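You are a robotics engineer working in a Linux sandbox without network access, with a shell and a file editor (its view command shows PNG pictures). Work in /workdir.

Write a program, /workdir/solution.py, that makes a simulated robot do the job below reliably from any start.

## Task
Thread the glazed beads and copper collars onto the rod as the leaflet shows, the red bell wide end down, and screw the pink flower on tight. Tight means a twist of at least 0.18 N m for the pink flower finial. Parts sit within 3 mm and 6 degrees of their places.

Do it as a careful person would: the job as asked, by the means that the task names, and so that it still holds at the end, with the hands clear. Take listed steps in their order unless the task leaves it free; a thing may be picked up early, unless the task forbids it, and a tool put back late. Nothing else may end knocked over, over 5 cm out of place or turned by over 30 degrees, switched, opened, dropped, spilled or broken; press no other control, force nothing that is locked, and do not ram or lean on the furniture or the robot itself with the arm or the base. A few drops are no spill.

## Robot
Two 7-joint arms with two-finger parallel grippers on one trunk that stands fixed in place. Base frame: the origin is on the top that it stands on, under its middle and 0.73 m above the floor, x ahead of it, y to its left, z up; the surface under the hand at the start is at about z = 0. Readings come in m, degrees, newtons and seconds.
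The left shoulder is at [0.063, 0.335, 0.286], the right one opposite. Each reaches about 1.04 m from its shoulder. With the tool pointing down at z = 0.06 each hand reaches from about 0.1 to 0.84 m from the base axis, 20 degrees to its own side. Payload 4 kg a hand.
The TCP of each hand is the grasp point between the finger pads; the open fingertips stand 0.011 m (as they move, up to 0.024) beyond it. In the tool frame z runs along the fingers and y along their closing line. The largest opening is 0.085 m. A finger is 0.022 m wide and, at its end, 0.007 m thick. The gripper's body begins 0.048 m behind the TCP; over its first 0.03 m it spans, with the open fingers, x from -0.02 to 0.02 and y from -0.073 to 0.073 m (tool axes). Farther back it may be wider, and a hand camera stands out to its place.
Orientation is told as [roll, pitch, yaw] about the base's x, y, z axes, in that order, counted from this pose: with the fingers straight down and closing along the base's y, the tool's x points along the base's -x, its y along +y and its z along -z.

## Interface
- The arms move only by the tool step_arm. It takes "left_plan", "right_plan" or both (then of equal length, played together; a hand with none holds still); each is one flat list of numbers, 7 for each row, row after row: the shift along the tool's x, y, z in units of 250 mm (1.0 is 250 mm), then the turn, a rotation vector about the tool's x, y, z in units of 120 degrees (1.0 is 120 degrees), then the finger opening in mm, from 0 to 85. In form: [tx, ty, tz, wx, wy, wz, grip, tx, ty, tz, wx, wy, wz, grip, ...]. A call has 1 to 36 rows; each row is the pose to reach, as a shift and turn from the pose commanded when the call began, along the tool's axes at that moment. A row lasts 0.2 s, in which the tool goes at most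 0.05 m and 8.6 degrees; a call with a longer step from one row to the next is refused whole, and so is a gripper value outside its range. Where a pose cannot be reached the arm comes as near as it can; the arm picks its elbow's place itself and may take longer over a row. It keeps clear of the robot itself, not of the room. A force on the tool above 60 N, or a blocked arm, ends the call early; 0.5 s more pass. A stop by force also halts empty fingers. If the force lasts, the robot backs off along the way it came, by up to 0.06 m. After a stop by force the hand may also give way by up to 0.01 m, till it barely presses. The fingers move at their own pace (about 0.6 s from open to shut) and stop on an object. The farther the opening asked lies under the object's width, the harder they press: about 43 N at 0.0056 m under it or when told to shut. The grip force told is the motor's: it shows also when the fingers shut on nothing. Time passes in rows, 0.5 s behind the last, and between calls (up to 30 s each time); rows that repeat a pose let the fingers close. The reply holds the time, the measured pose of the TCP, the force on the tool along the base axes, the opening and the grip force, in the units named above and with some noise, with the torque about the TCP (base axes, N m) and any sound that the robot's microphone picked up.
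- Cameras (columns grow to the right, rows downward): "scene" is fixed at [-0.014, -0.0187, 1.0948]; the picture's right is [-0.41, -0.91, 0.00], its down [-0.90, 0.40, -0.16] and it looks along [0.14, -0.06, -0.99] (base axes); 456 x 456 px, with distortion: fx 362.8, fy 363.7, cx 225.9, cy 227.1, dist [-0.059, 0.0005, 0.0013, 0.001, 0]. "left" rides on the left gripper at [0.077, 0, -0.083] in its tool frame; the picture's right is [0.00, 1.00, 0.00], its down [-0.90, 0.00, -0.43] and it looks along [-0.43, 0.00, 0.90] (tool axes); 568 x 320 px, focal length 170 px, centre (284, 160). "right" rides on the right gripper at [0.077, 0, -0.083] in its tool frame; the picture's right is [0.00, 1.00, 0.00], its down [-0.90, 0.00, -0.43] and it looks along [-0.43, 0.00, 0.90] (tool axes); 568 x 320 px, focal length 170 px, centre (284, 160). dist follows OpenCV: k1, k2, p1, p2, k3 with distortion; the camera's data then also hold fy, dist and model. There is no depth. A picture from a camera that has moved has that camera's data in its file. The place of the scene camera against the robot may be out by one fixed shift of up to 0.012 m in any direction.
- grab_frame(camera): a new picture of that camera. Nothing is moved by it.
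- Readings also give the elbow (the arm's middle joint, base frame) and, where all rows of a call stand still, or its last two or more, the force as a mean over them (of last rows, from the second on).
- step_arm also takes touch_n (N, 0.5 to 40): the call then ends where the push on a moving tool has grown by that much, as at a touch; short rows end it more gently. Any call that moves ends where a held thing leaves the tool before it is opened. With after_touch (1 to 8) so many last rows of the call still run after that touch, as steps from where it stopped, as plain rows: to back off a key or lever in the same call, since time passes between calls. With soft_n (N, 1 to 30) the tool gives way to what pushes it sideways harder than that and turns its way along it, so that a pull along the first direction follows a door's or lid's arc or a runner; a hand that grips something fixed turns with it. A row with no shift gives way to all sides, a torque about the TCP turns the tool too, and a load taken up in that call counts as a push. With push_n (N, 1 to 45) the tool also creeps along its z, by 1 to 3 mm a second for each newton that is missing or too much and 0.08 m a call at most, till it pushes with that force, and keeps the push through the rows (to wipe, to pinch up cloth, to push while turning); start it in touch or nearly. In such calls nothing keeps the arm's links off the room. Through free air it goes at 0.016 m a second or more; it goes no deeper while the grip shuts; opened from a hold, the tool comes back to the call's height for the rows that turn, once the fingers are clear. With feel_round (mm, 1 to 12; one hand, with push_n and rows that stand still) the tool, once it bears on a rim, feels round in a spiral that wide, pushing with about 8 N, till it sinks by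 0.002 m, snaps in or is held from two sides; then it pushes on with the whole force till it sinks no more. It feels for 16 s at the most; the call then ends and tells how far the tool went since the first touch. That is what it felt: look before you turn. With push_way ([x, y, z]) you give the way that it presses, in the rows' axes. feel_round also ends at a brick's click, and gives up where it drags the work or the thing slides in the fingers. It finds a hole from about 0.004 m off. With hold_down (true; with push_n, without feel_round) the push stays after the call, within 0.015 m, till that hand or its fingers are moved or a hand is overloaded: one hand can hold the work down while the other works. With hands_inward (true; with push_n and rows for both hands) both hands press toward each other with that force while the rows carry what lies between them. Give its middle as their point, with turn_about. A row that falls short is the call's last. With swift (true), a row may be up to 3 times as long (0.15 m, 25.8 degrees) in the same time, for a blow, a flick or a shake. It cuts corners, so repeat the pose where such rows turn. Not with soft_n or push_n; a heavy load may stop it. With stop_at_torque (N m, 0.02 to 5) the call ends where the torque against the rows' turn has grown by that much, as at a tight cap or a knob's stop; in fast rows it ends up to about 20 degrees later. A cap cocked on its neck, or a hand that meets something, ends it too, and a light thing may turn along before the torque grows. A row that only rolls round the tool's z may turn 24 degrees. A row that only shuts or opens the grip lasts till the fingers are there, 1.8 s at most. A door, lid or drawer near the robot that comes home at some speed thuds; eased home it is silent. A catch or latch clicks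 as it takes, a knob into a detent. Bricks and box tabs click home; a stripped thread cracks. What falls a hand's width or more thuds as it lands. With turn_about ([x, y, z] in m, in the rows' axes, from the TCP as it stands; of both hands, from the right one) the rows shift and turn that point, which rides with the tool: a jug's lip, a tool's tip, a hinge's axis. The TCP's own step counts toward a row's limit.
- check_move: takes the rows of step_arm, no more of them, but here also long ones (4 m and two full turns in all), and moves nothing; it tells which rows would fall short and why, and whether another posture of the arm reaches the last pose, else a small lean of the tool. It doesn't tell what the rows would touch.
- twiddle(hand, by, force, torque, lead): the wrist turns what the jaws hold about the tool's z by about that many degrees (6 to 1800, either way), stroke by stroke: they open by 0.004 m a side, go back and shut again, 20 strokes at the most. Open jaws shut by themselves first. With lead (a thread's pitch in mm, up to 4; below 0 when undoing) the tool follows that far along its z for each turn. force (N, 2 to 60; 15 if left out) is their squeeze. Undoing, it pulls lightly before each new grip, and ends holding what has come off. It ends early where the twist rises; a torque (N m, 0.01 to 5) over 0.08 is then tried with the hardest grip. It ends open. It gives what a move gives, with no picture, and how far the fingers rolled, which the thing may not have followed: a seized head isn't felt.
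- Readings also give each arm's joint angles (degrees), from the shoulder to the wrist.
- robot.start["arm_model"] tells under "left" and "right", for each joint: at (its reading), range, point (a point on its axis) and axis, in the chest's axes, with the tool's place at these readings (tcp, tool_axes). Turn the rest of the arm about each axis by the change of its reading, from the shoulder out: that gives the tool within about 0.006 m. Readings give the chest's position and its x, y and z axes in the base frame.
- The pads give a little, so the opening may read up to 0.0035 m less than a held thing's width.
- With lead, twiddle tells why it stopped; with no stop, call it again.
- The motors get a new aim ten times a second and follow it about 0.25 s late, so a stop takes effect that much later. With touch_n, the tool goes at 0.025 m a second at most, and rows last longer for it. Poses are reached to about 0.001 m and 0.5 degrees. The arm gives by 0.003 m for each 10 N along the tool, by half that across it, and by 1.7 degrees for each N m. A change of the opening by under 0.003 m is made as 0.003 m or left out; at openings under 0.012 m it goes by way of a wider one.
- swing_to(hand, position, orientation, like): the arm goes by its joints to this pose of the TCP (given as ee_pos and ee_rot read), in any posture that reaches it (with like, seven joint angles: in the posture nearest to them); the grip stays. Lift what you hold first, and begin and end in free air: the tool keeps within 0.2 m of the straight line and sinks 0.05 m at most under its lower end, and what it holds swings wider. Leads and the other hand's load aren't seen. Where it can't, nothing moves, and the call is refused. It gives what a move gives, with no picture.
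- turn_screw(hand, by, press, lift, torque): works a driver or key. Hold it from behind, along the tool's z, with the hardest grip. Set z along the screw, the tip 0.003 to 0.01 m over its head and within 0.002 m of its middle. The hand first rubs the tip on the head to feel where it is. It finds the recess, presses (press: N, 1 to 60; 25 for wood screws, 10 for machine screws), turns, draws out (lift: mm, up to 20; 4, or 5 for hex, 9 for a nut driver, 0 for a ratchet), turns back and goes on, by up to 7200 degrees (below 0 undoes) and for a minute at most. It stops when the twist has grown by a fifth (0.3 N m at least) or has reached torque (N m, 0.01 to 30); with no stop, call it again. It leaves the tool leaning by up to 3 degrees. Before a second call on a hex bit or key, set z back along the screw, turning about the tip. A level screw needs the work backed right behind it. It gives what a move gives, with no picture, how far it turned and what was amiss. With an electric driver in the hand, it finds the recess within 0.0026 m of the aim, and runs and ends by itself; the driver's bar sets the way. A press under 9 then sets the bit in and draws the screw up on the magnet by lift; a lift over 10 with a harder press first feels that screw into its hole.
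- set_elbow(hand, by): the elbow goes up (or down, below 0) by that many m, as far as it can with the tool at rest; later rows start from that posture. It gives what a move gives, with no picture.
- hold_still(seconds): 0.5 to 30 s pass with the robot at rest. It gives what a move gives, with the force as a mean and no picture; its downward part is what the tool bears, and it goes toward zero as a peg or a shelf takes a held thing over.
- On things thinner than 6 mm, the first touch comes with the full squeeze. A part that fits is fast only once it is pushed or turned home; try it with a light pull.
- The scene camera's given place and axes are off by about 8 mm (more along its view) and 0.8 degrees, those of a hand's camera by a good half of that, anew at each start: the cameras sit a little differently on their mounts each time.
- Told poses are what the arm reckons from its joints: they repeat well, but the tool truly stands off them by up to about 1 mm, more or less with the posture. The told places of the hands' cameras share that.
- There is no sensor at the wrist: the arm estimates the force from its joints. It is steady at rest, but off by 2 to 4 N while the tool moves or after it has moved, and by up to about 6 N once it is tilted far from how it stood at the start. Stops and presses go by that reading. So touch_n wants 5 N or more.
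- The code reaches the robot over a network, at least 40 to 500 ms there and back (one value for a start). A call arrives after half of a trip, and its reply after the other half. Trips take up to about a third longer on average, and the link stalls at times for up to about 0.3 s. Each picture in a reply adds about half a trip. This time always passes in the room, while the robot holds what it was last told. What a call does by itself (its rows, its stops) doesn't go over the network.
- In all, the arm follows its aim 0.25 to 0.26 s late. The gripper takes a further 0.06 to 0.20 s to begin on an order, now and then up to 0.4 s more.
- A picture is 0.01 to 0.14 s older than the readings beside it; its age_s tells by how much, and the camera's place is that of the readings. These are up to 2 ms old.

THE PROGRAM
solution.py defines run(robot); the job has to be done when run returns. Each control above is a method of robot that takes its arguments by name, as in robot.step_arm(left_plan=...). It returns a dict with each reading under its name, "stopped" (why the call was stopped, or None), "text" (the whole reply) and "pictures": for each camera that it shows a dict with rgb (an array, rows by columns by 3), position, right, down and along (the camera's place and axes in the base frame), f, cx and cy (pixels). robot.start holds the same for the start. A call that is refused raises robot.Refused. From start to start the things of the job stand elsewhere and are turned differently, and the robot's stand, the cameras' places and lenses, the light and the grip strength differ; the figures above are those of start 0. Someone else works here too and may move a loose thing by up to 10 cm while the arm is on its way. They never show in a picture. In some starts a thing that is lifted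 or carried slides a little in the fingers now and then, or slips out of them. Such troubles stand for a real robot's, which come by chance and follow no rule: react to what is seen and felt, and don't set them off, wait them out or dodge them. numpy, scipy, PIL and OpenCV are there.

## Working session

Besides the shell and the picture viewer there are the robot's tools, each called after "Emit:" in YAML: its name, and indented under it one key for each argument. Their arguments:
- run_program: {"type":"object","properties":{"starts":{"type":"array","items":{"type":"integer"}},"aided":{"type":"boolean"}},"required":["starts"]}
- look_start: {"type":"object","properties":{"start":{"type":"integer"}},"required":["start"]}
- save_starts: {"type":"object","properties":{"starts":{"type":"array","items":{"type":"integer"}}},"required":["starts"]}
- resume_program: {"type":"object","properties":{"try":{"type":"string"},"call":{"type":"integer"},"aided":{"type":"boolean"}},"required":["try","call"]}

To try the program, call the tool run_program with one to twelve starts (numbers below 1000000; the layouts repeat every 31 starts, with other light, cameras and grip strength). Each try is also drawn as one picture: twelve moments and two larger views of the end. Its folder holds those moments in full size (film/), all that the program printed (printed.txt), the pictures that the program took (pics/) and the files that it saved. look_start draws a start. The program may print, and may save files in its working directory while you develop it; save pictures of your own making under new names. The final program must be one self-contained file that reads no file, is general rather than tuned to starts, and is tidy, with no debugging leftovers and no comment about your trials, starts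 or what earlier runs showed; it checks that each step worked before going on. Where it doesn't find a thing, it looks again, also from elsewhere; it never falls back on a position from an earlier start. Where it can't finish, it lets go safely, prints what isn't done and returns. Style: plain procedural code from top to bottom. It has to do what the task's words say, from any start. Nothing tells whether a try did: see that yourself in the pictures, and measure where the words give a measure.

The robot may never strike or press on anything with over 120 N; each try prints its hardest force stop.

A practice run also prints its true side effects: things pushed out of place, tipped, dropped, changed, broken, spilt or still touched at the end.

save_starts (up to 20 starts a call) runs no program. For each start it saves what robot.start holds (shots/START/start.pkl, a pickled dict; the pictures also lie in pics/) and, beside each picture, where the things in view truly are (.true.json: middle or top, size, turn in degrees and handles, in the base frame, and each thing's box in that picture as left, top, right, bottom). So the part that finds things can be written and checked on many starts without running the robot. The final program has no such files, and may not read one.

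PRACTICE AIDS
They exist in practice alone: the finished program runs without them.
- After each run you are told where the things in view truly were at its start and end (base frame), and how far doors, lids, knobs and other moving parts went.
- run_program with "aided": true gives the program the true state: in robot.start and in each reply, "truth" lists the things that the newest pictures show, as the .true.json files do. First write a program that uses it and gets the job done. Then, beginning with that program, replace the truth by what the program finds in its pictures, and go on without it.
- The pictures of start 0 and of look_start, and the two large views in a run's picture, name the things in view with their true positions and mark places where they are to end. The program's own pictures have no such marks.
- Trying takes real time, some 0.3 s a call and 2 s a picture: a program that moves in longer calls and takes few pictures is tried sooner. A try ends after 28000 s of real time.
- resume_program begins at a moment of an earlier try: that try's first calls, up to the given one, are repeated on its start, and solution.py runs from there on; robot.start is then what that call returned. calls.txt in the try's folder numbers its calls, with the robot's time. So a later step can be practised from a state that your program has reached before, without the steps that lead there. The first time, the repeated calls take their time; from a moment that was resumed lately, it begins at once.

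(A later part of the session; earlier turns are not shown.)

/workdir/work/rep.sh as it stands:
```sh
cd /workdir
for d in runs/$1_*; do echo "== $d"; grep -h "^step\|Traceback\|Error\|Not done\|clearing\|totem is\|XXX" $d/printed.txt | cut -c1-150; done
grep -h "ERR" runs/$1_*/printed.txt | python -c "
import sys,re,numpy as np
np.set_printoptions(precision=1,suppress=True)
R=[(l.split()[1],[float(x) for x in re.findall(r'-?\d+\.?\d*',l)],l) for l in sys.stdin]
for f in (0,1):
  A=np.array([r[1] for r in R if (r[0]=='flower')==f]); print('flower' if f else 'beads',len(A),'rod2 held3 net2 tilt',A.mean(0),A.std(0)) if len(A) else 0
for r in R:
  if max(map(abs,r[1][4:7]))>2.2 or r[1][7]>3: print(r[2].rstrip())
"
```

Emit:
run_program:
  starts: [62,78,80,81,83,84,85,86,88,89,90,91]
  aided: true

```text
start 62: the program ran to its end; ended at 940 s after 384 calls; force stops 0; side effects: none; picture: runs/020_start62/film.png
truly, at the start (base frame, m): blue fluted bead middle [0.134, -0.063, 0.014], turned 145.0 degrees; copper collar middle [0.357, -0.592, 0.006], turned 58.0 degrees; green flat bead middle [0.378, 0.037, 0.008], turned -175.0 degrees; copper collar middle [0.135, -0.456, 0.006], turned -95.0 degrees; red bell bead middle [0.41, -0.355, 0.014], turned 19.0 degrees; white grooved bead middle [0.189, 0.235, 0.012], turned 23.0 degrees; copper collar middle [0.269, -0.368, 0.006], turned -124.0 degrees; purple barrel bead middle [0.305, -0.505, 0.013], turned -36.0 degrees; orange small bead middle [0.256, 0.062, 0.009], turned 12.0 degrees; pink flower finial middle [0.376, 0.163, 0.013], turned 114.0 degrees; totem leaflet middle [0.588, 0.111, 0.133], turned -86.0 degrees; glaze jar middle [0.645, -0.525, 0.053], turned -104.0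 degrees; glaze jar middle [0.63, -0.295, 0.053], turned -76.0 degrees; glaze jar middle [0.645, -0.41, 0.053], turned -90.0 degrees; totem base middle [0.31, -0.195, 0.128], turned -90.0 degrees
truly, at the end (base frame, m): blue fluted bead middle [0.31, -0.195, 0.046], turned -165.0 degrees; yellow round bead middle [0.309, -0.195, 0.09], turned -9.0 degrees; green flat bead middle [0.31, -0.195, 0.117], turned -15.0 degrees; red bell bead middle [0.31, -0.196, 0.15], turned 59.0 degrees; white grooved bead middle [0.31, -0.195, 0.176], turned -166.0 degrees; purple barrel bead middle [0.31, -0.196, 0.212], turned 34.0 degrees; orange small bead middle [0.31, -0.196, 0.233], turned -18.0 degrees; pink flower finial middle [0.31, -0.195, 0.255], turned -108.0 degrees
...............................................................................................................................................................................................................................................................................................................................................................................................................................................................................................................................................................................................................................................................................................................................................................................................................................................................................................................................................................................................................................................................................................................................................................................................................................................................................................................................................................................................................................................................................................................................................................................................................................................................................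....................................................................................................................................................................................................................................................................................................................................................................................................................................................................................................................................................................................................................................................................................................................................................................................................................................................................................................................

start 78: the program ran to its end; ended at 808 s after 326 calls; force stops 0; side effects: none; picture: runs/020_start78/film.png
truly, at the start (base frame, m): blue fluted bead middle [0.463, 0.232, 0.014], turned 124.0 degrees; copper collar middle [0.201, -0.142, 0.006], turned -107.0 degrees; yellow round bead middle [0.071, -0.058, 0.019], turned -140.0 degrees; green flat bead middle [0.566, 0.268, 0.008], turned -144.0 degrees; copper collar middle [0.146, -0.192, 0.006], turned -33.0 degrees; red bell bead middle [0.161, -0.022, 0.014], turned 175.0 degrees; white grooved bead middle [0.309, 0.313, 0.012], turned -169.0 degrees; copper collar middle [0.011, 0.092, 0.006], turned -34.0 degrees; purple barrel bead middle [0.277, -0.082, 0.013], turned -40.0 degrees; orange small bead middle [0.572, 0.473, 0.009], turned 58.0 degrees; pink flower finial middle [0.55, 0.378, 0.013],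 turned 22.0 degrees; glaze jar middle [0.449, -0.159, 0.053], turned -121.0 degrees; glaze jar middle [0.378, -0.251, 0.053], turned -135.0 degrees; totem base middle [0.293, 0.138, 0.128], turned -135.0 degrees; glaze jar middle [0.297, -0.332, 0.053], turned -149.0 degrees; totem leaflet middle [0.686, 0.116, 0.133], turned -134.0 degrees
truly, at the end (base frame, m): blue fluted bead middle [0.293, 0.138, 0.046], turned 73.0 degrees; copper collar middle [0.293, 0.138, 0.065], turned -88.0 degrees; yellow round bead middle [0.293, 0.138, 0.09], turned -71.0 degrees; green flat bead middle [0.293, 0.138, 0.117], turned 135.0 degrees; copper collar middle [0.293, 0.138, 0.13], turned -15.0 degrees; red bell bead middle [0.293, 0.138, 0.15], turned -147.0 degrees; white grooved bead middle [0.293, 0.138, 0.176], turned 170.0 degrees; copper collar middle [0.294, 0.138, 0.193], turned 104.0 degrees; purple barrel bead middle [0.294, 0.139, 0.211], turned -2.0 degrees; orange small bead middle [0.293, 0.138, 0.233], turned -3.0 degrees; pink flower finial middle [0.293, 0.139, 0.255], turned -97.0 degrees
.........................................................................................................................................................................................................................................................................................................................................................................................................................................................................................................................................................................................................................................................................................................................................................................................................................................................................................................................................................................................................................................................................................................................................................................................................................................................................................................................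..........................................................................................................................................................................................................................................................................................................................................................................................................................................................................................................................................................................................................................................................................................................................................................................................................................................................................................................................................................................................................................................................................................................................................................................................................................................................................

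start 80: the program ran to its end; ended at 873 s after 333 calls; force stops 0; side effects: none; picture: runs/020_start80/film.png
truly, at the start (base frame, m): blue fluted bead middle [0.19, 0.105, 0.014], turned 107.0 degrees; yellow round bead middle [0.146, -0.162, 0.019], turned 139.0 degrees; green flat bead middle [0.404, 0.089, 0.008], turned -107.0 degrees; copper collar middle [0.297, -0.483, 0.006], turned -153.0 degrees; red bell bead middle [0.295, -0.42, 0.014], turned 96.0 degrees; white grooved bead middle [0.457, 0.008, 0.012], turned -140.0 degrees; copper collar middle [0.266, -0.335, 0.006], turned 142.0 degrees; purple barrel bead middle [0.119, -0.571, 0.013], turned 153.0 degrees; orange small bead middle [0.215, 0.013, 0.009], turned -2.0 degrees; pink flower finial middle [0.432, 0.247, 0.013], turned -163.0 degrees; totem leaflet middle [0.614, 0.028, 0.133], turned -90.0 degrees; glaze jar middle [0.645, -0.525, 0.053], turned -104.0 degrees; glaze jar middle [0.63, -0.295, 0.053], turned -76.0 degrees; glaze jar middle [0.645, -0.41, 0.053], turned -90.0 degrees; totem base middle [0.31, -0.195, 0.128], turned -90.0 degrees
truly, at the end (base frame, m): blue fluted bead middle [0.31, -0.196, 0.046], turned -113.0 degrees; yellow round bead middle [0.31, -0.196, 0.09], turned 108.0 degrees; green flat bead middle [0.31, -0.196, 0.117], turned 43.0 degrees; red bell bead middle [0.31, -0.195, 0.15], turned -45.0 degrees; white grooved bead middle [0.31, -0.194, 0.176], turned -162.0 degrees; purple barrel bead middle [0.31, -0.195, 0.211], turned -88.0 degrees; orange small bead middle [0.31, -0.195, 0.233], turned 18.0 degrees; pink flower finial middle [0.31, -0.195, 0.255], turned -113.0 degrees
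................................................................................................................................................................................................................................................................................................................................................................................................................................................................................................................................................................................................................................................................................................................................................................................................................................................................................................................................................................................................................................................................................................................................................................................................................................................................................................................................................................................................................................................................................................................................................................................................................................................................................................................................................................................................................................................................................................................................................................................................................................................................................................................................................................................................................................................................................................................................................................................................................................................................................................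...................................................................................................

start 81: the program ran to its end; ended at 904 s after 354 calls; force stops 0; side effects: none; picture: runs/020_start81/film.png
truly, at the start (base frame, m): blue fluted bead middle [0.367, -0.314, 0.014], turned 152.0 degrees; yellow round bead middle [0.278, 0.17, 0.019], turned -171.0 degrees; green flat bead middle [0.489, -0.081, 0.008], turned -77.0 degrees; copper collar middle [0.179, 0.007, 0.006], turned 172.0 degrees; red bell bead middle [-0.007, 0.156, 0.014], turned -117.0 degrees; white grooved bead middle [0.697, -0.268, 0.012], turned 15.0 degrees; copper collar middle [0.053, -0.117, 0.006], turned 73.0 degrees; purple barrel bead middle [0.094, 0.219, 0.013], turned 145.0 degrees; orange small bead middle [0.148, -0.215, 0.009], turned -35.0 degrees; pink flower finial middle [0.442, -0.259, 0.013], turned -26.0 degrees; totem leaflet middle [0.31, -0.518, 0.133], turned 138.0 degrees; totem base middle [0.279, -0.081, 0.128], turned 135.0 degrees
truly, at the end (base frame, m): blue fluted bead middle [0.277, -0.084, 0.046], turned 108.0 degrees; yellow round bead middle [0.278, -0.083, 0.09], turned 142.0 degrees; green flat bead middle [0.278, -0.083, 0.117], turned -108.0 degrees; red bell bead middle [0.278, -0.083, 0.15], turned 16.0 degrees; white grooved bead middle [0.278, -0.082, 0.176], turned 23.0 degrees; purple barrel bead middle [0.278, -0.083, 0.211], turned -37.0 degrees; orange small bead middle [0.278, -0.083, 0.233], turned -99.0 degrees; pink flower finial middle [0.277, -0.083, 0.255], turned -159.0 degrees; totem leaflet middle [0.31, -0.518, 0.133], turned 138.0 degrees
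................................................................................................................................................................................................................................................................................................................................................................................................................................................................................................................................................................................................................................................................................................................................................................................................................................................................................................................................................................................................................................................................................................................................................................................................................................................................................................................................................................................................................................................................................................................................................................................................................................................................................................................................................................................................................................................................................................................................................................................................................................................................................................................................................................................................................................................................................................................................................................................................................................................................................................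...................................................................................................

start 83: the program ran to its end; ended at 823 s after 339 calls; force stops 0; side effects: none; picture: runs/020_start83/film.png
truly, at the start (base frame, m): blue fluted bead middle [0.262, 0.338, 0.014], turned 134.0 degrees; copper collar middle [0.157, 0.275, 0.006], turned -19.0 degrees; yellow round bead middle [0.014, 0.114, 0.019], turned -140.0 degrees; green flat bead middle [0.581, 0.381, 0.008], turned 165.0 degrees; copper collar middle [0.073, 0.027, 0.006], turned 163.0 degrees; red bell bead middle [0.164, -0.068, 0.014], turned 13.0 degrees; white grooved bead middle [0.339, 0.281, 0.012], turned 120.0 degrees; copper collar middle [0.23, -0.11, 0.006], turned 25.0 degrees; purple barrel bead middle [0.35, -0.024, 0.013], turned -75.0 degrees; orange small bead middle [0.207, 0.236, 0.009], turned -178.0 degrees; pink flower finial middle [0.45, 0.205, 0.013], turned 43.0 degrees; totem base middle [0.293, 0.138, 0.128], turned -135.0 degrees; glaze jar middle [0.449, -0.159, 0.053], turned -121.0 degrees; glaze jar middle [0.378, -0.251, 0.053], turned -135.0 degrees; totem leaflet middle [0.708, 0.165, 0.133], turned -136.0 degrees
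truly, at the end (base frame, m): blue fluted bead middle [0.293, 0.138, 0.046], turned -137.0 degrees; yellow round bead middle [0.294, 0.137, 0.09], turned 8.0 degrees; green flat bead middle [0.293, 0.138, 0.117], turned -27.0 degrees; red bell bead middle [0.293, 0.137, 0.15], turned 52.0 degrees; white grooved bead middle [0.293, 0.138, 0.176], turned 88.0 degrees; purple barrel bead middle [0.293, 0.137, 0.211], turned 132.0 degrees; orange small bead middle [0.292, 0.138, 0.233], turned 151.0 degrees; pink flower finial middle [0.293, 0.138, 0.255], turned -91.0 degrees
.......................................................................................................................................................................................................................................................................................................................................................................................................................................................................................................................................................................................................................................................................................................................................................................................................................................................................................................................................................................................................................................................................................................................................................................................................................................................................................................................................................................................................................................................................................................................................................................................................................................................................................................................................................................................................................................................................................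............................................................................................................................................................................................................................................................................................................................................................................................................................................................................................................................................................................................................................................................................................................

start 84: the program ran to its end; ended at 1055 s after 377 calls; force stops 0; side effects: none; picture: runs/020_start84/film.png
truly, at the start (base frame, m): blue fluted bead middle [0.137, -0.013, 0.014], turned -165.0 degrees; copper collar middle [0.32, 0.067, 0.006], turned -100.0 degrees; yellow round bead middle [0.472, -0.194, 0.019], turned -135.0 degrees; green flat bead middle [0.216, -0.242, 0.008], turned -105.0 degrees; copper collar middle [0.145, -0.352, 0.006], turned 26.0 degrees; red bell bead middle [0.238, -0.337, 0.014], turned 5.0 degrees; white grooved bead middle [0.436, 0.082, 0.012], turned 105.0 degrees; copper collar middle [0.464, -0.062, 0.006], turned 45.0 degrees; purple barrel bead middle [0.346, -0.391, 0.013], turned -133.0 degrees; orange small bead middle [0.241, 0.167, 0.009], turned 47.0 degrees; pink flower finial middle [0.32, 0.247, 0.013], turned -21.0 degrees; totem base middle [0.31, -0.095, 0.128], turned -90.0 degrees; totem leaflet middle [0.601, 0.187, 0.133], turned -91.0 degrees; glaze jar middle [0.645, -0.31, 0.053], turned -90.0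 degrees; glaze jar middle [0.645, -0.425, 0.053], turned -104.0 degrees; glaze jar middle [0.63, -0.195, 0.053], turned -76.0 degrees
truly, at the end (base frame, m): blue fluted bead middle [0.31, -0.094, 0.046], turned -133.0 degrees; yellow round bead middle [0.31, -0.095, 0.09], turned 95.0 degrees; green flat bead middle [0.309, -0.095, 0.117], turned 165.0 degrees; red bell bead middle [0.309, -0.095, 0.15], turned -5.0 degrees; white grooved bead middle [0.309, -0.094, 0.176], turned 88.0 degrees; purple barrel bead middle [0.31, -0.095, 0.211], turned -71.0 degrees; orange small bead middle [0.311, -0.095, 0.233], turned -3.0 degrees; pink flower finial middle [0.31, -0.094, 0.255], turned -160.0 degrees
...........................................................................................................................................................................................................................................................................................................................................................................................................................................................................................................................................................................................................................................................................................................................................................................................................................................................................................................................................................................................................................................................................................................................................................................................................................................................................................................................................................................................................................................................................................................................................................................................................................................................................................................................................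........................................................................................................................................................................................................................................................................................................................................................................................................................................................................................................................................................................................................................................................................................................................................................................................................................................................

start 85: the program ran to its end; ended at 927 s after 364 calls; force stops 0; side effects: none; picture: runs/020_start85/film.png
truly, at the start (base frame, m): blue fluted bead middle [0.362, 0.155, 0.014], turned 56.0 degrees; copper collar middle [0.233, 0.088, 0.006], turned 160.0 degrees; yellow round bead middle [0.193, -0.334, 0.019], turned 58.0 degrees; green flat bead middle [0.171, -0.1, 0.008], turned 95.0 degrees; copper collar middle [0.174, -0.253, 0.006], turned -21.0 degrees; red bell bead middle [0.504, -0.271, 0.014], turned 39.0 degrees; white grooved bead middle [0.207, 0.19, 0.012], turned -47.0 degrees; copper collar middle [0.486, -0.027, 0.006], turned 158.0 degrees; purple barrel bead middle [0.377, -0.387, 0.013], turned -29.0 degrees; orange small bead middle [0.373, -0.271, 0.009], turned 137.0 degrees; pink flower finial middle [0.171, 0.297, 0.013], turned -91.0 degrees; glaze jar middle [0.645, -0.31, 0.053], turned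 -90.0 degrees; glaze jar middle [0.63, -0.195, 0.053], turned -76.0 degrees; glaze jar middle [0.645, -0.425, 0.053], turned -104.0 degrees; totem base middle [0.31, -0.095, 0.128], turned -90.0 degrees; totem leaflet middle [0.6, 0.229, 0.133], turned -94.0 degrees
truly, at the end (base frame, m): blue fluted bead middle [0.31, -0.096, 0.046], turned 6.0 degrees; yellow round bead middle [0.311, -0.095, 0.09], turned 77.0 degrees; green flat bead middle [0.309, -0.095, 0.117], turned 95.0 degrees; red bell bead middle [0.31, -0.095, 0.15], turned -52.0 degrees; white grooved bead middle [0.311, -0.095, 0.176], turned -98.0 degrees; purple barrel bead middle [0.31, -0.096, 0.212], turned 39.0 degrees; orange small bead middle [0.31, -0.096, 0.234], turned 17.0 degrees; pink flower finial middle [0.31, -0.095, 0.255], turned -108.0 degrees
..........................................................................................................................................................................................................................................................................................................................................................................................................................................................................................................................................................................................................................................................................................................................................................................................................................................................................................................................................................................................................................................................................................................................................................................................................................................................................................................................................................................................................................................................................................................................................................................................................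.........................................................................................................................................................................................................................................................................................................................................................................................................................................................................................................................................................................................................................................................................................................................................................................................................................................................................................................................................................................................

start 86: the program ran to its end; ended at 843 s after 335 calls; force stops 0; side effects: none; picture: runs/020_start86/film.png
truly, at the start (base frame, m): blue fluted bead middle [0.379, 0.369, 0.014], turned 1.0 degrees; copper collar middle [0.183, -0.087, 0.006], turned -165.0 degrees; yellow round bead middle [0.46, -0.159, 0.019], turned -24.0 degrees; green flat bead middle [0.138, 0.079, 0.008], turned -26.0 degrees; copper collar middle [0.411, -0.285, 0.006], turned -171.0 degrees; red bell bead middle [0.397, -0.37, 0.014], turned 4.0 degrees; white grooved bead middle [0.306, 0.332, 0.012], turned -6.0 degrees; copper collar middle [0.213, -0.235, 0.006], turned 25.0 degrees; purple barrel bead middle [0.137, -0.249, 0.013], turned 124.0 degrees; orange small bead middle [0.485, -0.074, 0.009], turned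 -77.0 degrees; pink flower finial middle [0.308, 0.226, 0.013], turned -92.0 degrees; totem leaflet middle [0.561, 0.213, 0.133], turned -89.0 degrees; totem base middle [0.31, -0.095, 0.128], turned -90.0 degrees; glaze jar middle [0.63, -0.195, 0.053], turned -76.0 degrees
truly, at the end (base frame, m): blue fluted bead middle [0.31, -0.096, 0.046], turned -79.0 degrees; yellow round bead middle [0.31, -0.095, 0.09], turned -145.0 degrees; green flat bead middle [0.311, -0.095, 0.117], turned 124.0 degrees; red bell bead middle [0.31, -0.096, 0.15], turned 64.0 degrees; white grooved bead middle [0.31, -0.095, 0.176], turned -156.0 degrees; purple barrel bead middle [0.31, -0.095, 0.212], turned 102.0 degrees; orange small bead middle [0.31, -0.095, 0.233], turned 161.0 degrees; pink flower finial middle [0.31, -0.095, 0.255], turned 169.0 degrees
.............................................................................................................................................................................................................................................................................................................................................................................................................................................................................................................................................................................................................................................................................................................................................................................................................................................................................................................................................................................................................................................................................................................................................................................................................................................................................................................................................................................................................................................................................................................................................................................................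......................................................................................................................................................................................................................................................................................................................................................................................................................................................................................................................................................................................................................................................................................................................................................................................................................................................................................................................................................................................................

start 88: the program ran to its end; ended at 927 s after 360 calls; force stops 0; side effects: none; picture: runs/020_start88/film.png
truly, at the start (base frame, m): blue fluted bead middle [0.491, 0.321, 0.014], turned 89.0 degrees; copper collar middle [0.137, -0.099, 0.006], turned -70.0 degrees; yellow round bead middle [0.153, 0.26, 0.019], turned 10.0 degrees; green flat bead middle [0.433, 0.216, 0.008], turned 52.0 degrees; copper collar middle [0.328, -0.027, 0.006], turned -94.0 degrees; red bell bead middle [0.007, 0.116, 0.014], turned 60.0 degrees; white grooved bead middle [0.297, 0.357, 0.012], turned 68.0 degrees; copper collar middle [0.178, 0.016, 0.006], turned -130.0 degrees; orange small bead middle [0.374, 0.513, 0.009], turned -145.0 degrees; pink flower finial middle [0.619, 0.36, 0.013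], turned -86.0 degrees; totem base middle [0.293, 0.138, 0.128], turned -135.0 degrees; glaze jar middle [0.449, -0.159, 0.053], turned -121.0 degrees; glaze jar middle [0.378, -0.251, 0.053], turned -135.0 degrees; totem leaflet middle [0.709, 0.156, 0.133], turned -129.0 degrees
truly, at the end (base frame, m): blue fluted bead middle [0.294, 0.139, 0.046], turned 48.0 degrees; yellow round bead middle [0.293, 0.138, 0.09], turned -90.0 degrees; green flat bead middle [0.293, 0.139, 0.117], turned 31.0 degrees; copper collar middle [0.293, 0.138, 0.193], turned -81.0 degrees; red bell bead middle [0.294, 0.138, 0.15], turned -170.0 degrees; white grooved bead middle [0.293, 0.138, 0.176], turned 33.0 degrees; copper collar middle [0.294, 0.138, 0.065], turned 69.0 degrees; purple barrel bead middle [0.293, 0.139, 0.211], turned -32.0 degrees; orange small bead middle [0.294, 0.138, 0.233], turned 144.0 degrees; pink flower finial middle [0.293, 0.138, 0.255], turned 123.0 degrees
........................................................................................................................................................................................................................................................................................................................................................................................................................................................................................................................................................................................................................................................................................................................................................................................................................................................................................................................................................................................................................................................................................................................................................................................................................................................................................................................................................................................................................................................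...........................................................................................................................................................................................................................................................................................................................................................................................................................................................................................................................................................................................................................................................................................................................................................................................................................................................................................................................................................................................................................................................................................................................................

start 89: the program ran to its end; ended at 813 s after 317 calls; force stops 0; side effects: none; picture: runs/020_start89/film.png
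truly, at the start (base frame, m): blue fluted bead middle [0.258, 0.128, 0.014], turned 65.0 degrees; copper collar middle [0.176, -0.312, 0.006], turned -159.0 degrees; yellow round bead middle [0.334, -0.326, 0.019], turned 60.0 degrees; green flat bead middle [0.045, -0.106, 0.008], turned 76.0 degrees; copper collar middle [0.426, -0.214, 0.006], turned -37.0 degrees; red bell bead middle [-0.028, -0.225, 0.014], turned 162.0 degrees; white grooved bead middle [0.166, 0.042, 0.012], turned 81.0 degrees; purple barrel bead middle [0.173, -0.247, 0.013], turned 74.0 degrees; orange small bead middle [0.129, 0.139, 0.009], turned 91.0 degrees; pink flower finial middle [0.312, 0.285, 0.013], turned 82.0 degrees; totem leaflet middle [0.487, 0.13, 0.133], turned -95.0 degrees; glaze jar middle [0.545, -0.31, 0.053], turned -90.0 degrees; glaze jar middle [0.53, -0.195, 0.053], turned -76.0 degrees; glaze jar middle [0.545, -0.425, 0.053], turned -104.0 degrees; totem base middle [0.21, -0.095, 0.128], turned -90.0 degrees
truly, at the end (base frame, m): blue fluted bead middle [0.209, -0.095, 0.046], turned -155.0 degrees; yellow round bead middle [0.21, -0.094, 0.09], turned 109.0 degrees; green flat bead middle [0.209, -0.095, 0.117], turned 176.0 degrees; red bell bead middle [0.21, -0.095, 0.15], turned 161.0 degrees; white grooved bead middle [0.21, -0.096, 0.176], turned 103.0 degrees; purple barrel bead middle [0.211, -0.095, 0.211], turned -117.0 degrees; orange small bead middle [0.21, -0.095, 0.233], turned -79.0 degrees; pink flower finial middle [0.21, -0.095, 0.255], turned -178.0 degrees
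................................................................................................................................................................................................................................................................................................................................................................................................................................................................................................................................................................................................................................................................................................................................................................................................................................................................................................................................................................................................................................................................................................................................................................................................................................................................................................................................................................................................................................................................................................................................................................................................................................................................................................................................................................................................................................................................................................................................................................................................................................................................................................................................................................................................................................................................................................................................................................................................................................................................................................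...................................................................................................

start 90: the program ran to its end; ended at 902 s after 324 calls; force stops 0; side effects: none; picture: runs/020_start90/film.png
truly, at the start (base frame, m): blue fluted bead middle [0.363, -0.041, 0.014], turned 83.0 degrees; copper collar middle [-0.017, -0.216, 0.006], turned 15.0 degrees; yellow round bead middle [0.412, -0.125, 0.019], turned -22.0 degrees; green flat bead middle [0.189, 0.294, 0.008], turned 133.0 degrees; copper collar middle [0.393, -0.237, 0.006], turned 78.0 degrees; red bell bead middle [-0.033, -0.329, 0.014], turned 19.0 degrees; white grooved bead middle [0.303, 0.218, 0.012], turned -100.0 degrees; copper collar middle [0.157, 0.054, 0.006], turned -11.0 degrees; purple barrel bead middle [0.213, -0.27, 0.013], turned 140.0 degrees; orange small bead middle [0.149, 0.177, 0.009], turned -110.0 degrees; pink flower finial middle [0.007, 0.152, 0.013], turned 139.0 degrees; totem leaflet middle [0.499, 0.237, 0.133], turned -92.0 degrees; glaze jar middle [0.545, -0.31, 0.053], turned -90.0 degrees; glaze jar middle [0.53, -0.195, 0.053], turned -76.0 degrees; glaze jar middle [0.545, -0.425, 0.053], turned -104.0 degrees; totem base middle [0.21, -0.095, 0.128], turned -90.0 degrees
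truly, at the end (base frame, m): blue fluted bead middle [0.21, -0.095, 0.046], turned -106.0 degrees; yellow round bead middle [0.21, -0.095, 0.09], turned 176.0 degrees; green flat bead middle [0.21, -0.096, 0.117], turned 162.0 degrees; red bell bead middle [0.21, -0.095, 0.15], turned 167.0 degrees; white grooved bead middle [0.211, -0.095, 0.176], turned -140.0 degrees; purple barrel bead middle [0.21, -0.096, 0.211], turned 130.0 degrees; orange small bead middle [0.21, -0.096, 0.233], turned 88.0 degrees; pink flower finial middle [0.21, -0.096, 0.255], turned 16.0 degrees
...................................................................................................................................................................................................................................................................................................................................................................................................................................................................................................................................................................................................................................................................................................................................................................................................................................................................................................................................................................................................................................................................................................................................................................................................................................................................................................................................................................................................................................................................................................................................................................................................................................................................................................................................................................................................................................................................................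................................................................................................................................................................................................................................................................................................................................................................................................................................................................................................................................................................................................................................................................................................................

start 91: the program ran to its end; ended at 918 s after 334 calls; force stops 0; side effects: none; picture: runs/020_start91/film.png
truly, at the start (base frame, m): blue fluted bead middle [0.43, 0.19, 0.014], turned 34.0 degrees; copper collar middle [0.352, -0.271, 0.006], turned 174.0 degrees; yellow round bead middle [0.287, 0.141, 0.019], turned -176.0 degrees; green flat bead middle [0.355, 0.059, 0.008], turned 38.0 degrees; copper collar middle [0.463, -0.022, 0.006], turned 167.0 degrees; red bell bead middle [0.421, -0.252, 0.014], turned -71.0 degrees; white grooved bead middle [0.198, 0.114, 0.012], turned -36.0 degrees; copper collar middle [0.155, -0.12, 0.006], turned -40.0 degrees; purple barrel bead middle [0.156, -0.36, 0.013], turned -99.0 degrees; orange small bead middle [0.455, 0.082, 0.009], turned 150.0 degrees; pink flower finial middle [0.372, 0.299, 0.013], turned -87.0 degrees; totem leaflet middle [0.607, 0.161, 0.133], turned -89.0 degrees; totem base middle [0.31, -0.095, 0.128], turned -90.0 degrees; glaze jar middle [0.63, -0.195, 0.053], turned -76.0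 degrees; glaze jar middle [0.645, -0.31, 0.053], turned -90.0 degrees
truly, at the end (base frame, m): blue fluted bead middle [0.31, -0.096, 0.046], turned 5.0 degrees; yellow round bead middle [0.311, -0.096, 0.09], turned 154.0 degrees; green flat bead middle [0.31, -0.096, 0.117], turned 19.0 degrees; red bell bead middle [0.309, -0.096, 0.15], turned 158.0 degrees; white grooved bead middle [0.31, -0.095, 0.176], turned -56.0 degrees; purple barrel bead middle [0.31, -0.096, 0.212], turned -99.0 degrees; orange small bead middle [0.31, -0.095, 0.233], turned 140.0 degrees; pink flower finial middle [0.31, -0.095, 0.255], turned 171.0 degrees
..............................................................................................................................................................................................................................................................................................................................................................................................................................................................................................................................................................................................................................................................................................................................................................................................................................................................................................................................................................................................................................................................................................................................................................................................................................................................................................................................................................................................................................................................................................................................................................................................................................................................................................................................................................................................................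.....................................................................................................................................................................................................................................................................................................................................................................................................................................................................................................................................................................................................................................................................................................................................................................................
```

```bash
cd /workdir; sh work/rep.sh 020; grep -h "twiddle" runs/020_*/printed.txt | sed -E 's/\|.*\] [0-9.]+ \[[^]]*\]//' | awk '{$1="";print}' | cut -c1-110 | head -60; grep -c "short of" runs/020_*/printed.txt
```

```text
== runs/020_start62
step 5, collar: it is not in the fingers
The totem is built and the flower is tight.
== runs/020_start78
The totem is built and the flower is tight.
== runs/020_start80
The totem is built and the flower is tight.
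== runs/020_start81
step 3, yellow: it is not in the fingers
The totem is built and the flower is tight.
== runs/020_start83
The totem is built and the flower is tight.
== runs/020_start84
step 7, white: it is not in the fingers
The totem is built and the flower is tight.
== runs/020_start85
The totem is built and the flower is tight.
== runs/020_start86
The totem is built and the flower is tight.
== runs/020_start88
step 2, collar: it is not in the fingers
The totem is built and the flower is tight.
== runs/020_start89
The totem is built and the flower is tight.
== runs/020_start90
The totem is built and the flower is tight.
== runs/020_start91
The totem is built and the flower is tight.
beads 120 rod2 held3 net2 tilt [-0.9  0.1 -0.2  0.1 -0.1 -0.8 -0.   1.9] [ 0.8  0.4  1.   0.4  0.6  1.2  0.4 16.4]
flower 12 rod2 held3 net2 tilt [-0.5 -0.1 -0.2 -0.1  0.4 -0.3  0.1  0.8] [0.8 0.6 0.6 0.7 0.4 0.9 0.4 0.6]
   ERR collar right rod [ 0.4 -0.3] held [ 0.8 -0.1  0.4] net [-0.4 -0.2] tilt 180
   ERR yellow left rod [-2.8  0.3] held [ 0.2 -0.1 -0.3] net [-3.   0.4] tilt 0
   ERR collar right rod [-1.8  0.5] held [1.7 0.5 0.3] net [-3.5  0.1] tilt 0
   ERR red right rod [-1.8  0. ] held [1.2 0.4 0.6] net [-3.  -0.4] tilt 0
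   ERR purple right rod [-1.9 -0. ] held [ 0.6 -0.2  0.5] net [-2.5  0.2] tilt 0
   ERR purple right rod [-3.8 -0.1] held [-0.8 -0.1  0.1] net [-3.  -0.1] tilt 0
   ERR orange right rod [-2.8 -0.2] held [-0.2  0.4 -0.2] net [-2.6 -0.6] tilt 0
   ERR yellow right rod [-1.4  0.1] held [-2.7  0.4 -1.2] net [ 1.3 -0.3] tilt 6
   ERR collar right rod [-0.8  0. ] held [-1.9  0.4  0.4] net [ 1.1 -0.3] tilt 7
   ERR red right rod [-2.3  0.2] held [0.1 0.7 0.4] net [-2.4 -0.5] tilt 1
   ERR white left rod [-1.1 -0.4] held [-4.6 -0.1 -3.9] net [ 3.4 -0.4] tilt 4
   ERR yellow right rod [-0.5 -0.2] held [ 3.4  0.2 -0.8] net [-3.9 -0.4] tilt 1
   ERR red right rod [-0.9  0.1] held [1.4 0.5 0.3] net [-2.3 -0.4] tilt 0
 twiddle 900.0 [0.07, -0.22, 0.28]
 twiddle 720.0 [-0.17, -0.01, 0.19]
 twiddle 572.0 [0.02, -0.15, 0.12] it turns too hard, or the strokes slip, at about 0.39 N m
 twiddle 17.0 [-0.12, -0.1, 0.13] the twist at the wrist rose to the torque asked for
 twiddle 1.0 [-0.1, -0.14, -0.02] the twist at the wrist rose to the torque asked for
 twiddle 910.0 [0.22, 0.14, 0.36]
 twiddle 720.0 [0.26, 0.03, 0.12]
 twiddle 565.0 [0.44, -0.08, 0.2] the twist at the wrist rose to the torque asked for
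 twiddle 31.0 [0.34, -0.05, 0.28] the twist at the wrist rose to the torque asked for
 twiddle 900.0 [0.13, 0.16, 0.0]
 twiddle 720.0 [0.01, 0.3, -0.08]
 twiddle 572.0 [0.16, 0.0, -0.01] the twist at the wrist rose to the torque asked for
 twiddle 36.0 [0.16, -0.14, 0.08] the twist at the wrist rose to the torque asked for
 twiddle 820.0 [-0.22, 0.06, -0.26]
 twiddle 720.0 [-0.36, 0.03, -0.23]
 twiddle 705.0 [-0.49, 0.05, -0.12]
 twiddle 1.0 [-0.33, 0.25, -0.14] the twist at the wrist rose to the torque asked for
 twiddle 1.0 [-0.3, 0.14, -0.02] the twist at the wrist rose to the torque asked for
 twiddle 910.0 [-0.2, 0.04, -0.05]
 twiddle 720.0 [-0.22, 0.05, 0.01]
 twiddle 552.0 [-0.44, 0.01, -0.01] the twist at the wrist rose to the torque asked for
 twiddle 1.0 [-0.14, 0.18, -0.04] the twist at the wrist rose to the torque asked for
 twiddle 980.0 [-0.22, 0.22, -0.01]
 twiddle 720.0 [-0.16, 0.09, 0.01]
 twiddle 552.0 [-0.36, 0.22, -0.08] the twist at the wrist rose to the torque asked for
 twiddle 40.0 [-0.08, 0.07, -0.11] the twist at the wrist rose to the torque asked for
 twiddle 830.0 [0.34, 0.03, -0.06]
 twiddle 720.0 [0.35, -0.22, -0.04]
 twiddle 623.0 [0.12, -0.2, 0.14] it turns too hard, or the strokes slip, at about 0.35 N m
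 twiddle 12.0 [0.22, 0.1, 0.06] the twist at the wrist rose to the torque asked for
 twiddle 1.0 [0.19, -0.22, -0.14] the twist at the wrist rose to the torque asked for
 twiddle 830.0 [-0.13, -0.02, 0.04]
 twiddle 720.0 [0.16, -0.19, 0.02]
 twiddle 650.0 [0.05, -0.14, 0.12] the twist at the wrist rose to the torque asked for
 twiddle 1.0 [-0.05, -0.09, 0.08] the twist at the wrist rose to the torque asked for
 twiddle 910.0 [-0.19, 0.05, 0.06]
 twiddle 720.0 [-0.05, 0.01, -0.08]
 twiddle 602.0 [-0.02, -0.18, -0.03]
 twiddle 1.0 [-0.2, -0.09, -0.07] the twist at the wrist rose to the torque asked for
 twiddle 1.0 [0.12, -0.07, 0.03] the twist at the wrist rose to the torque asked for
 twiddle 1000.0 [-0.05, -0.04, 0.11]
 twiddle 720.0 [0.09, -0.08, -0.05]
 twiddle 469.0 [0.13, -0.14, -0.12] it turns too hard, or the strokes slip, at about 0.39 N m
 twiddle 1.0 [-0.26, 0.0, -0.07] the twist at the wrist rose to the torque asked for
 twiddle 1.0 [-0.03, -0.24, -0.11] the twist at the wrist rose to the torque asked for
 twiddle 810.0 [-0.38, -0.09, 0.08]
 twiddle 720.0 [-0.16, -0.1, 0.12]
 twiddle 670.0 [-0.34, -0.12, 0.11] the twist at the wrist rose to the torque asked for
 twiddle 60.0 [-0.37, -0.13, 0.12]
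 twiddle 1.0 [-0.19, -0.05, 0.03] the twist at the wrist rose to the torque asked for
 twiddle 1.0 [-0.31, 0.03, -0.01] the twist at the wrist rose to the torque asked for
 twiddle 980.0 [-0.43, 0.27, 0.08]
 twiddle 720.0 [-0.28, 0.31, -0.09]
 twiddle 513.0 [-0.39, 0.39, 0.14] the twist at the wrist rose to the torque asked for
 twiddle 22.0 [-0.24, 0.18, 0.06] the twist at the wrist rose to the torque asked for
runs/020_start62/printed.txt:14
runs/020_start78/printed.txt:15
runs/020_start80/printed.txt:15
runs/020_start81/printed.txt:12
runs/020_start83/printed.txt:10
runs/020_start84/printed.txt:14
runs/020_start85/printed.txt:14
runs/020_start86/printed.txt:12
runs/020_start88/printed.txt:12
runs/020_start89/printed.txt:11
runs/020_start90/printed.txt:12
runs/020_start91/printed.txt:13
```

```bash
cd /workdir; ls; ls src; cat work/build.sh; wc -l src/*
```

```text
pics
runs
shots
solution.py
src
start0
work
a_head.py
b_geom.py
c_find.py
c_fit.py
d_motion.py
e_task.py
cd /workdir; cat src/a_head.py src/b_geom.py src/c_fit.py src/c_find.py src/d_motion.py src/e_task.py > solution.py
[ "$1" = dev ] && cat work/devwrap.py >> solution.py
python -c "import ast;ast.parse(open('solution.py').read())"; python -m pyflakes solution.py 2>/dev/null; wc -l solution.py
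  101 src/a_head.py
  229 src/b_geom.py
  169 src/c_find.py
  145 src/c_fit.py
  116 src/d_motion.py
  397 src/e_task.py
 1157 total
```

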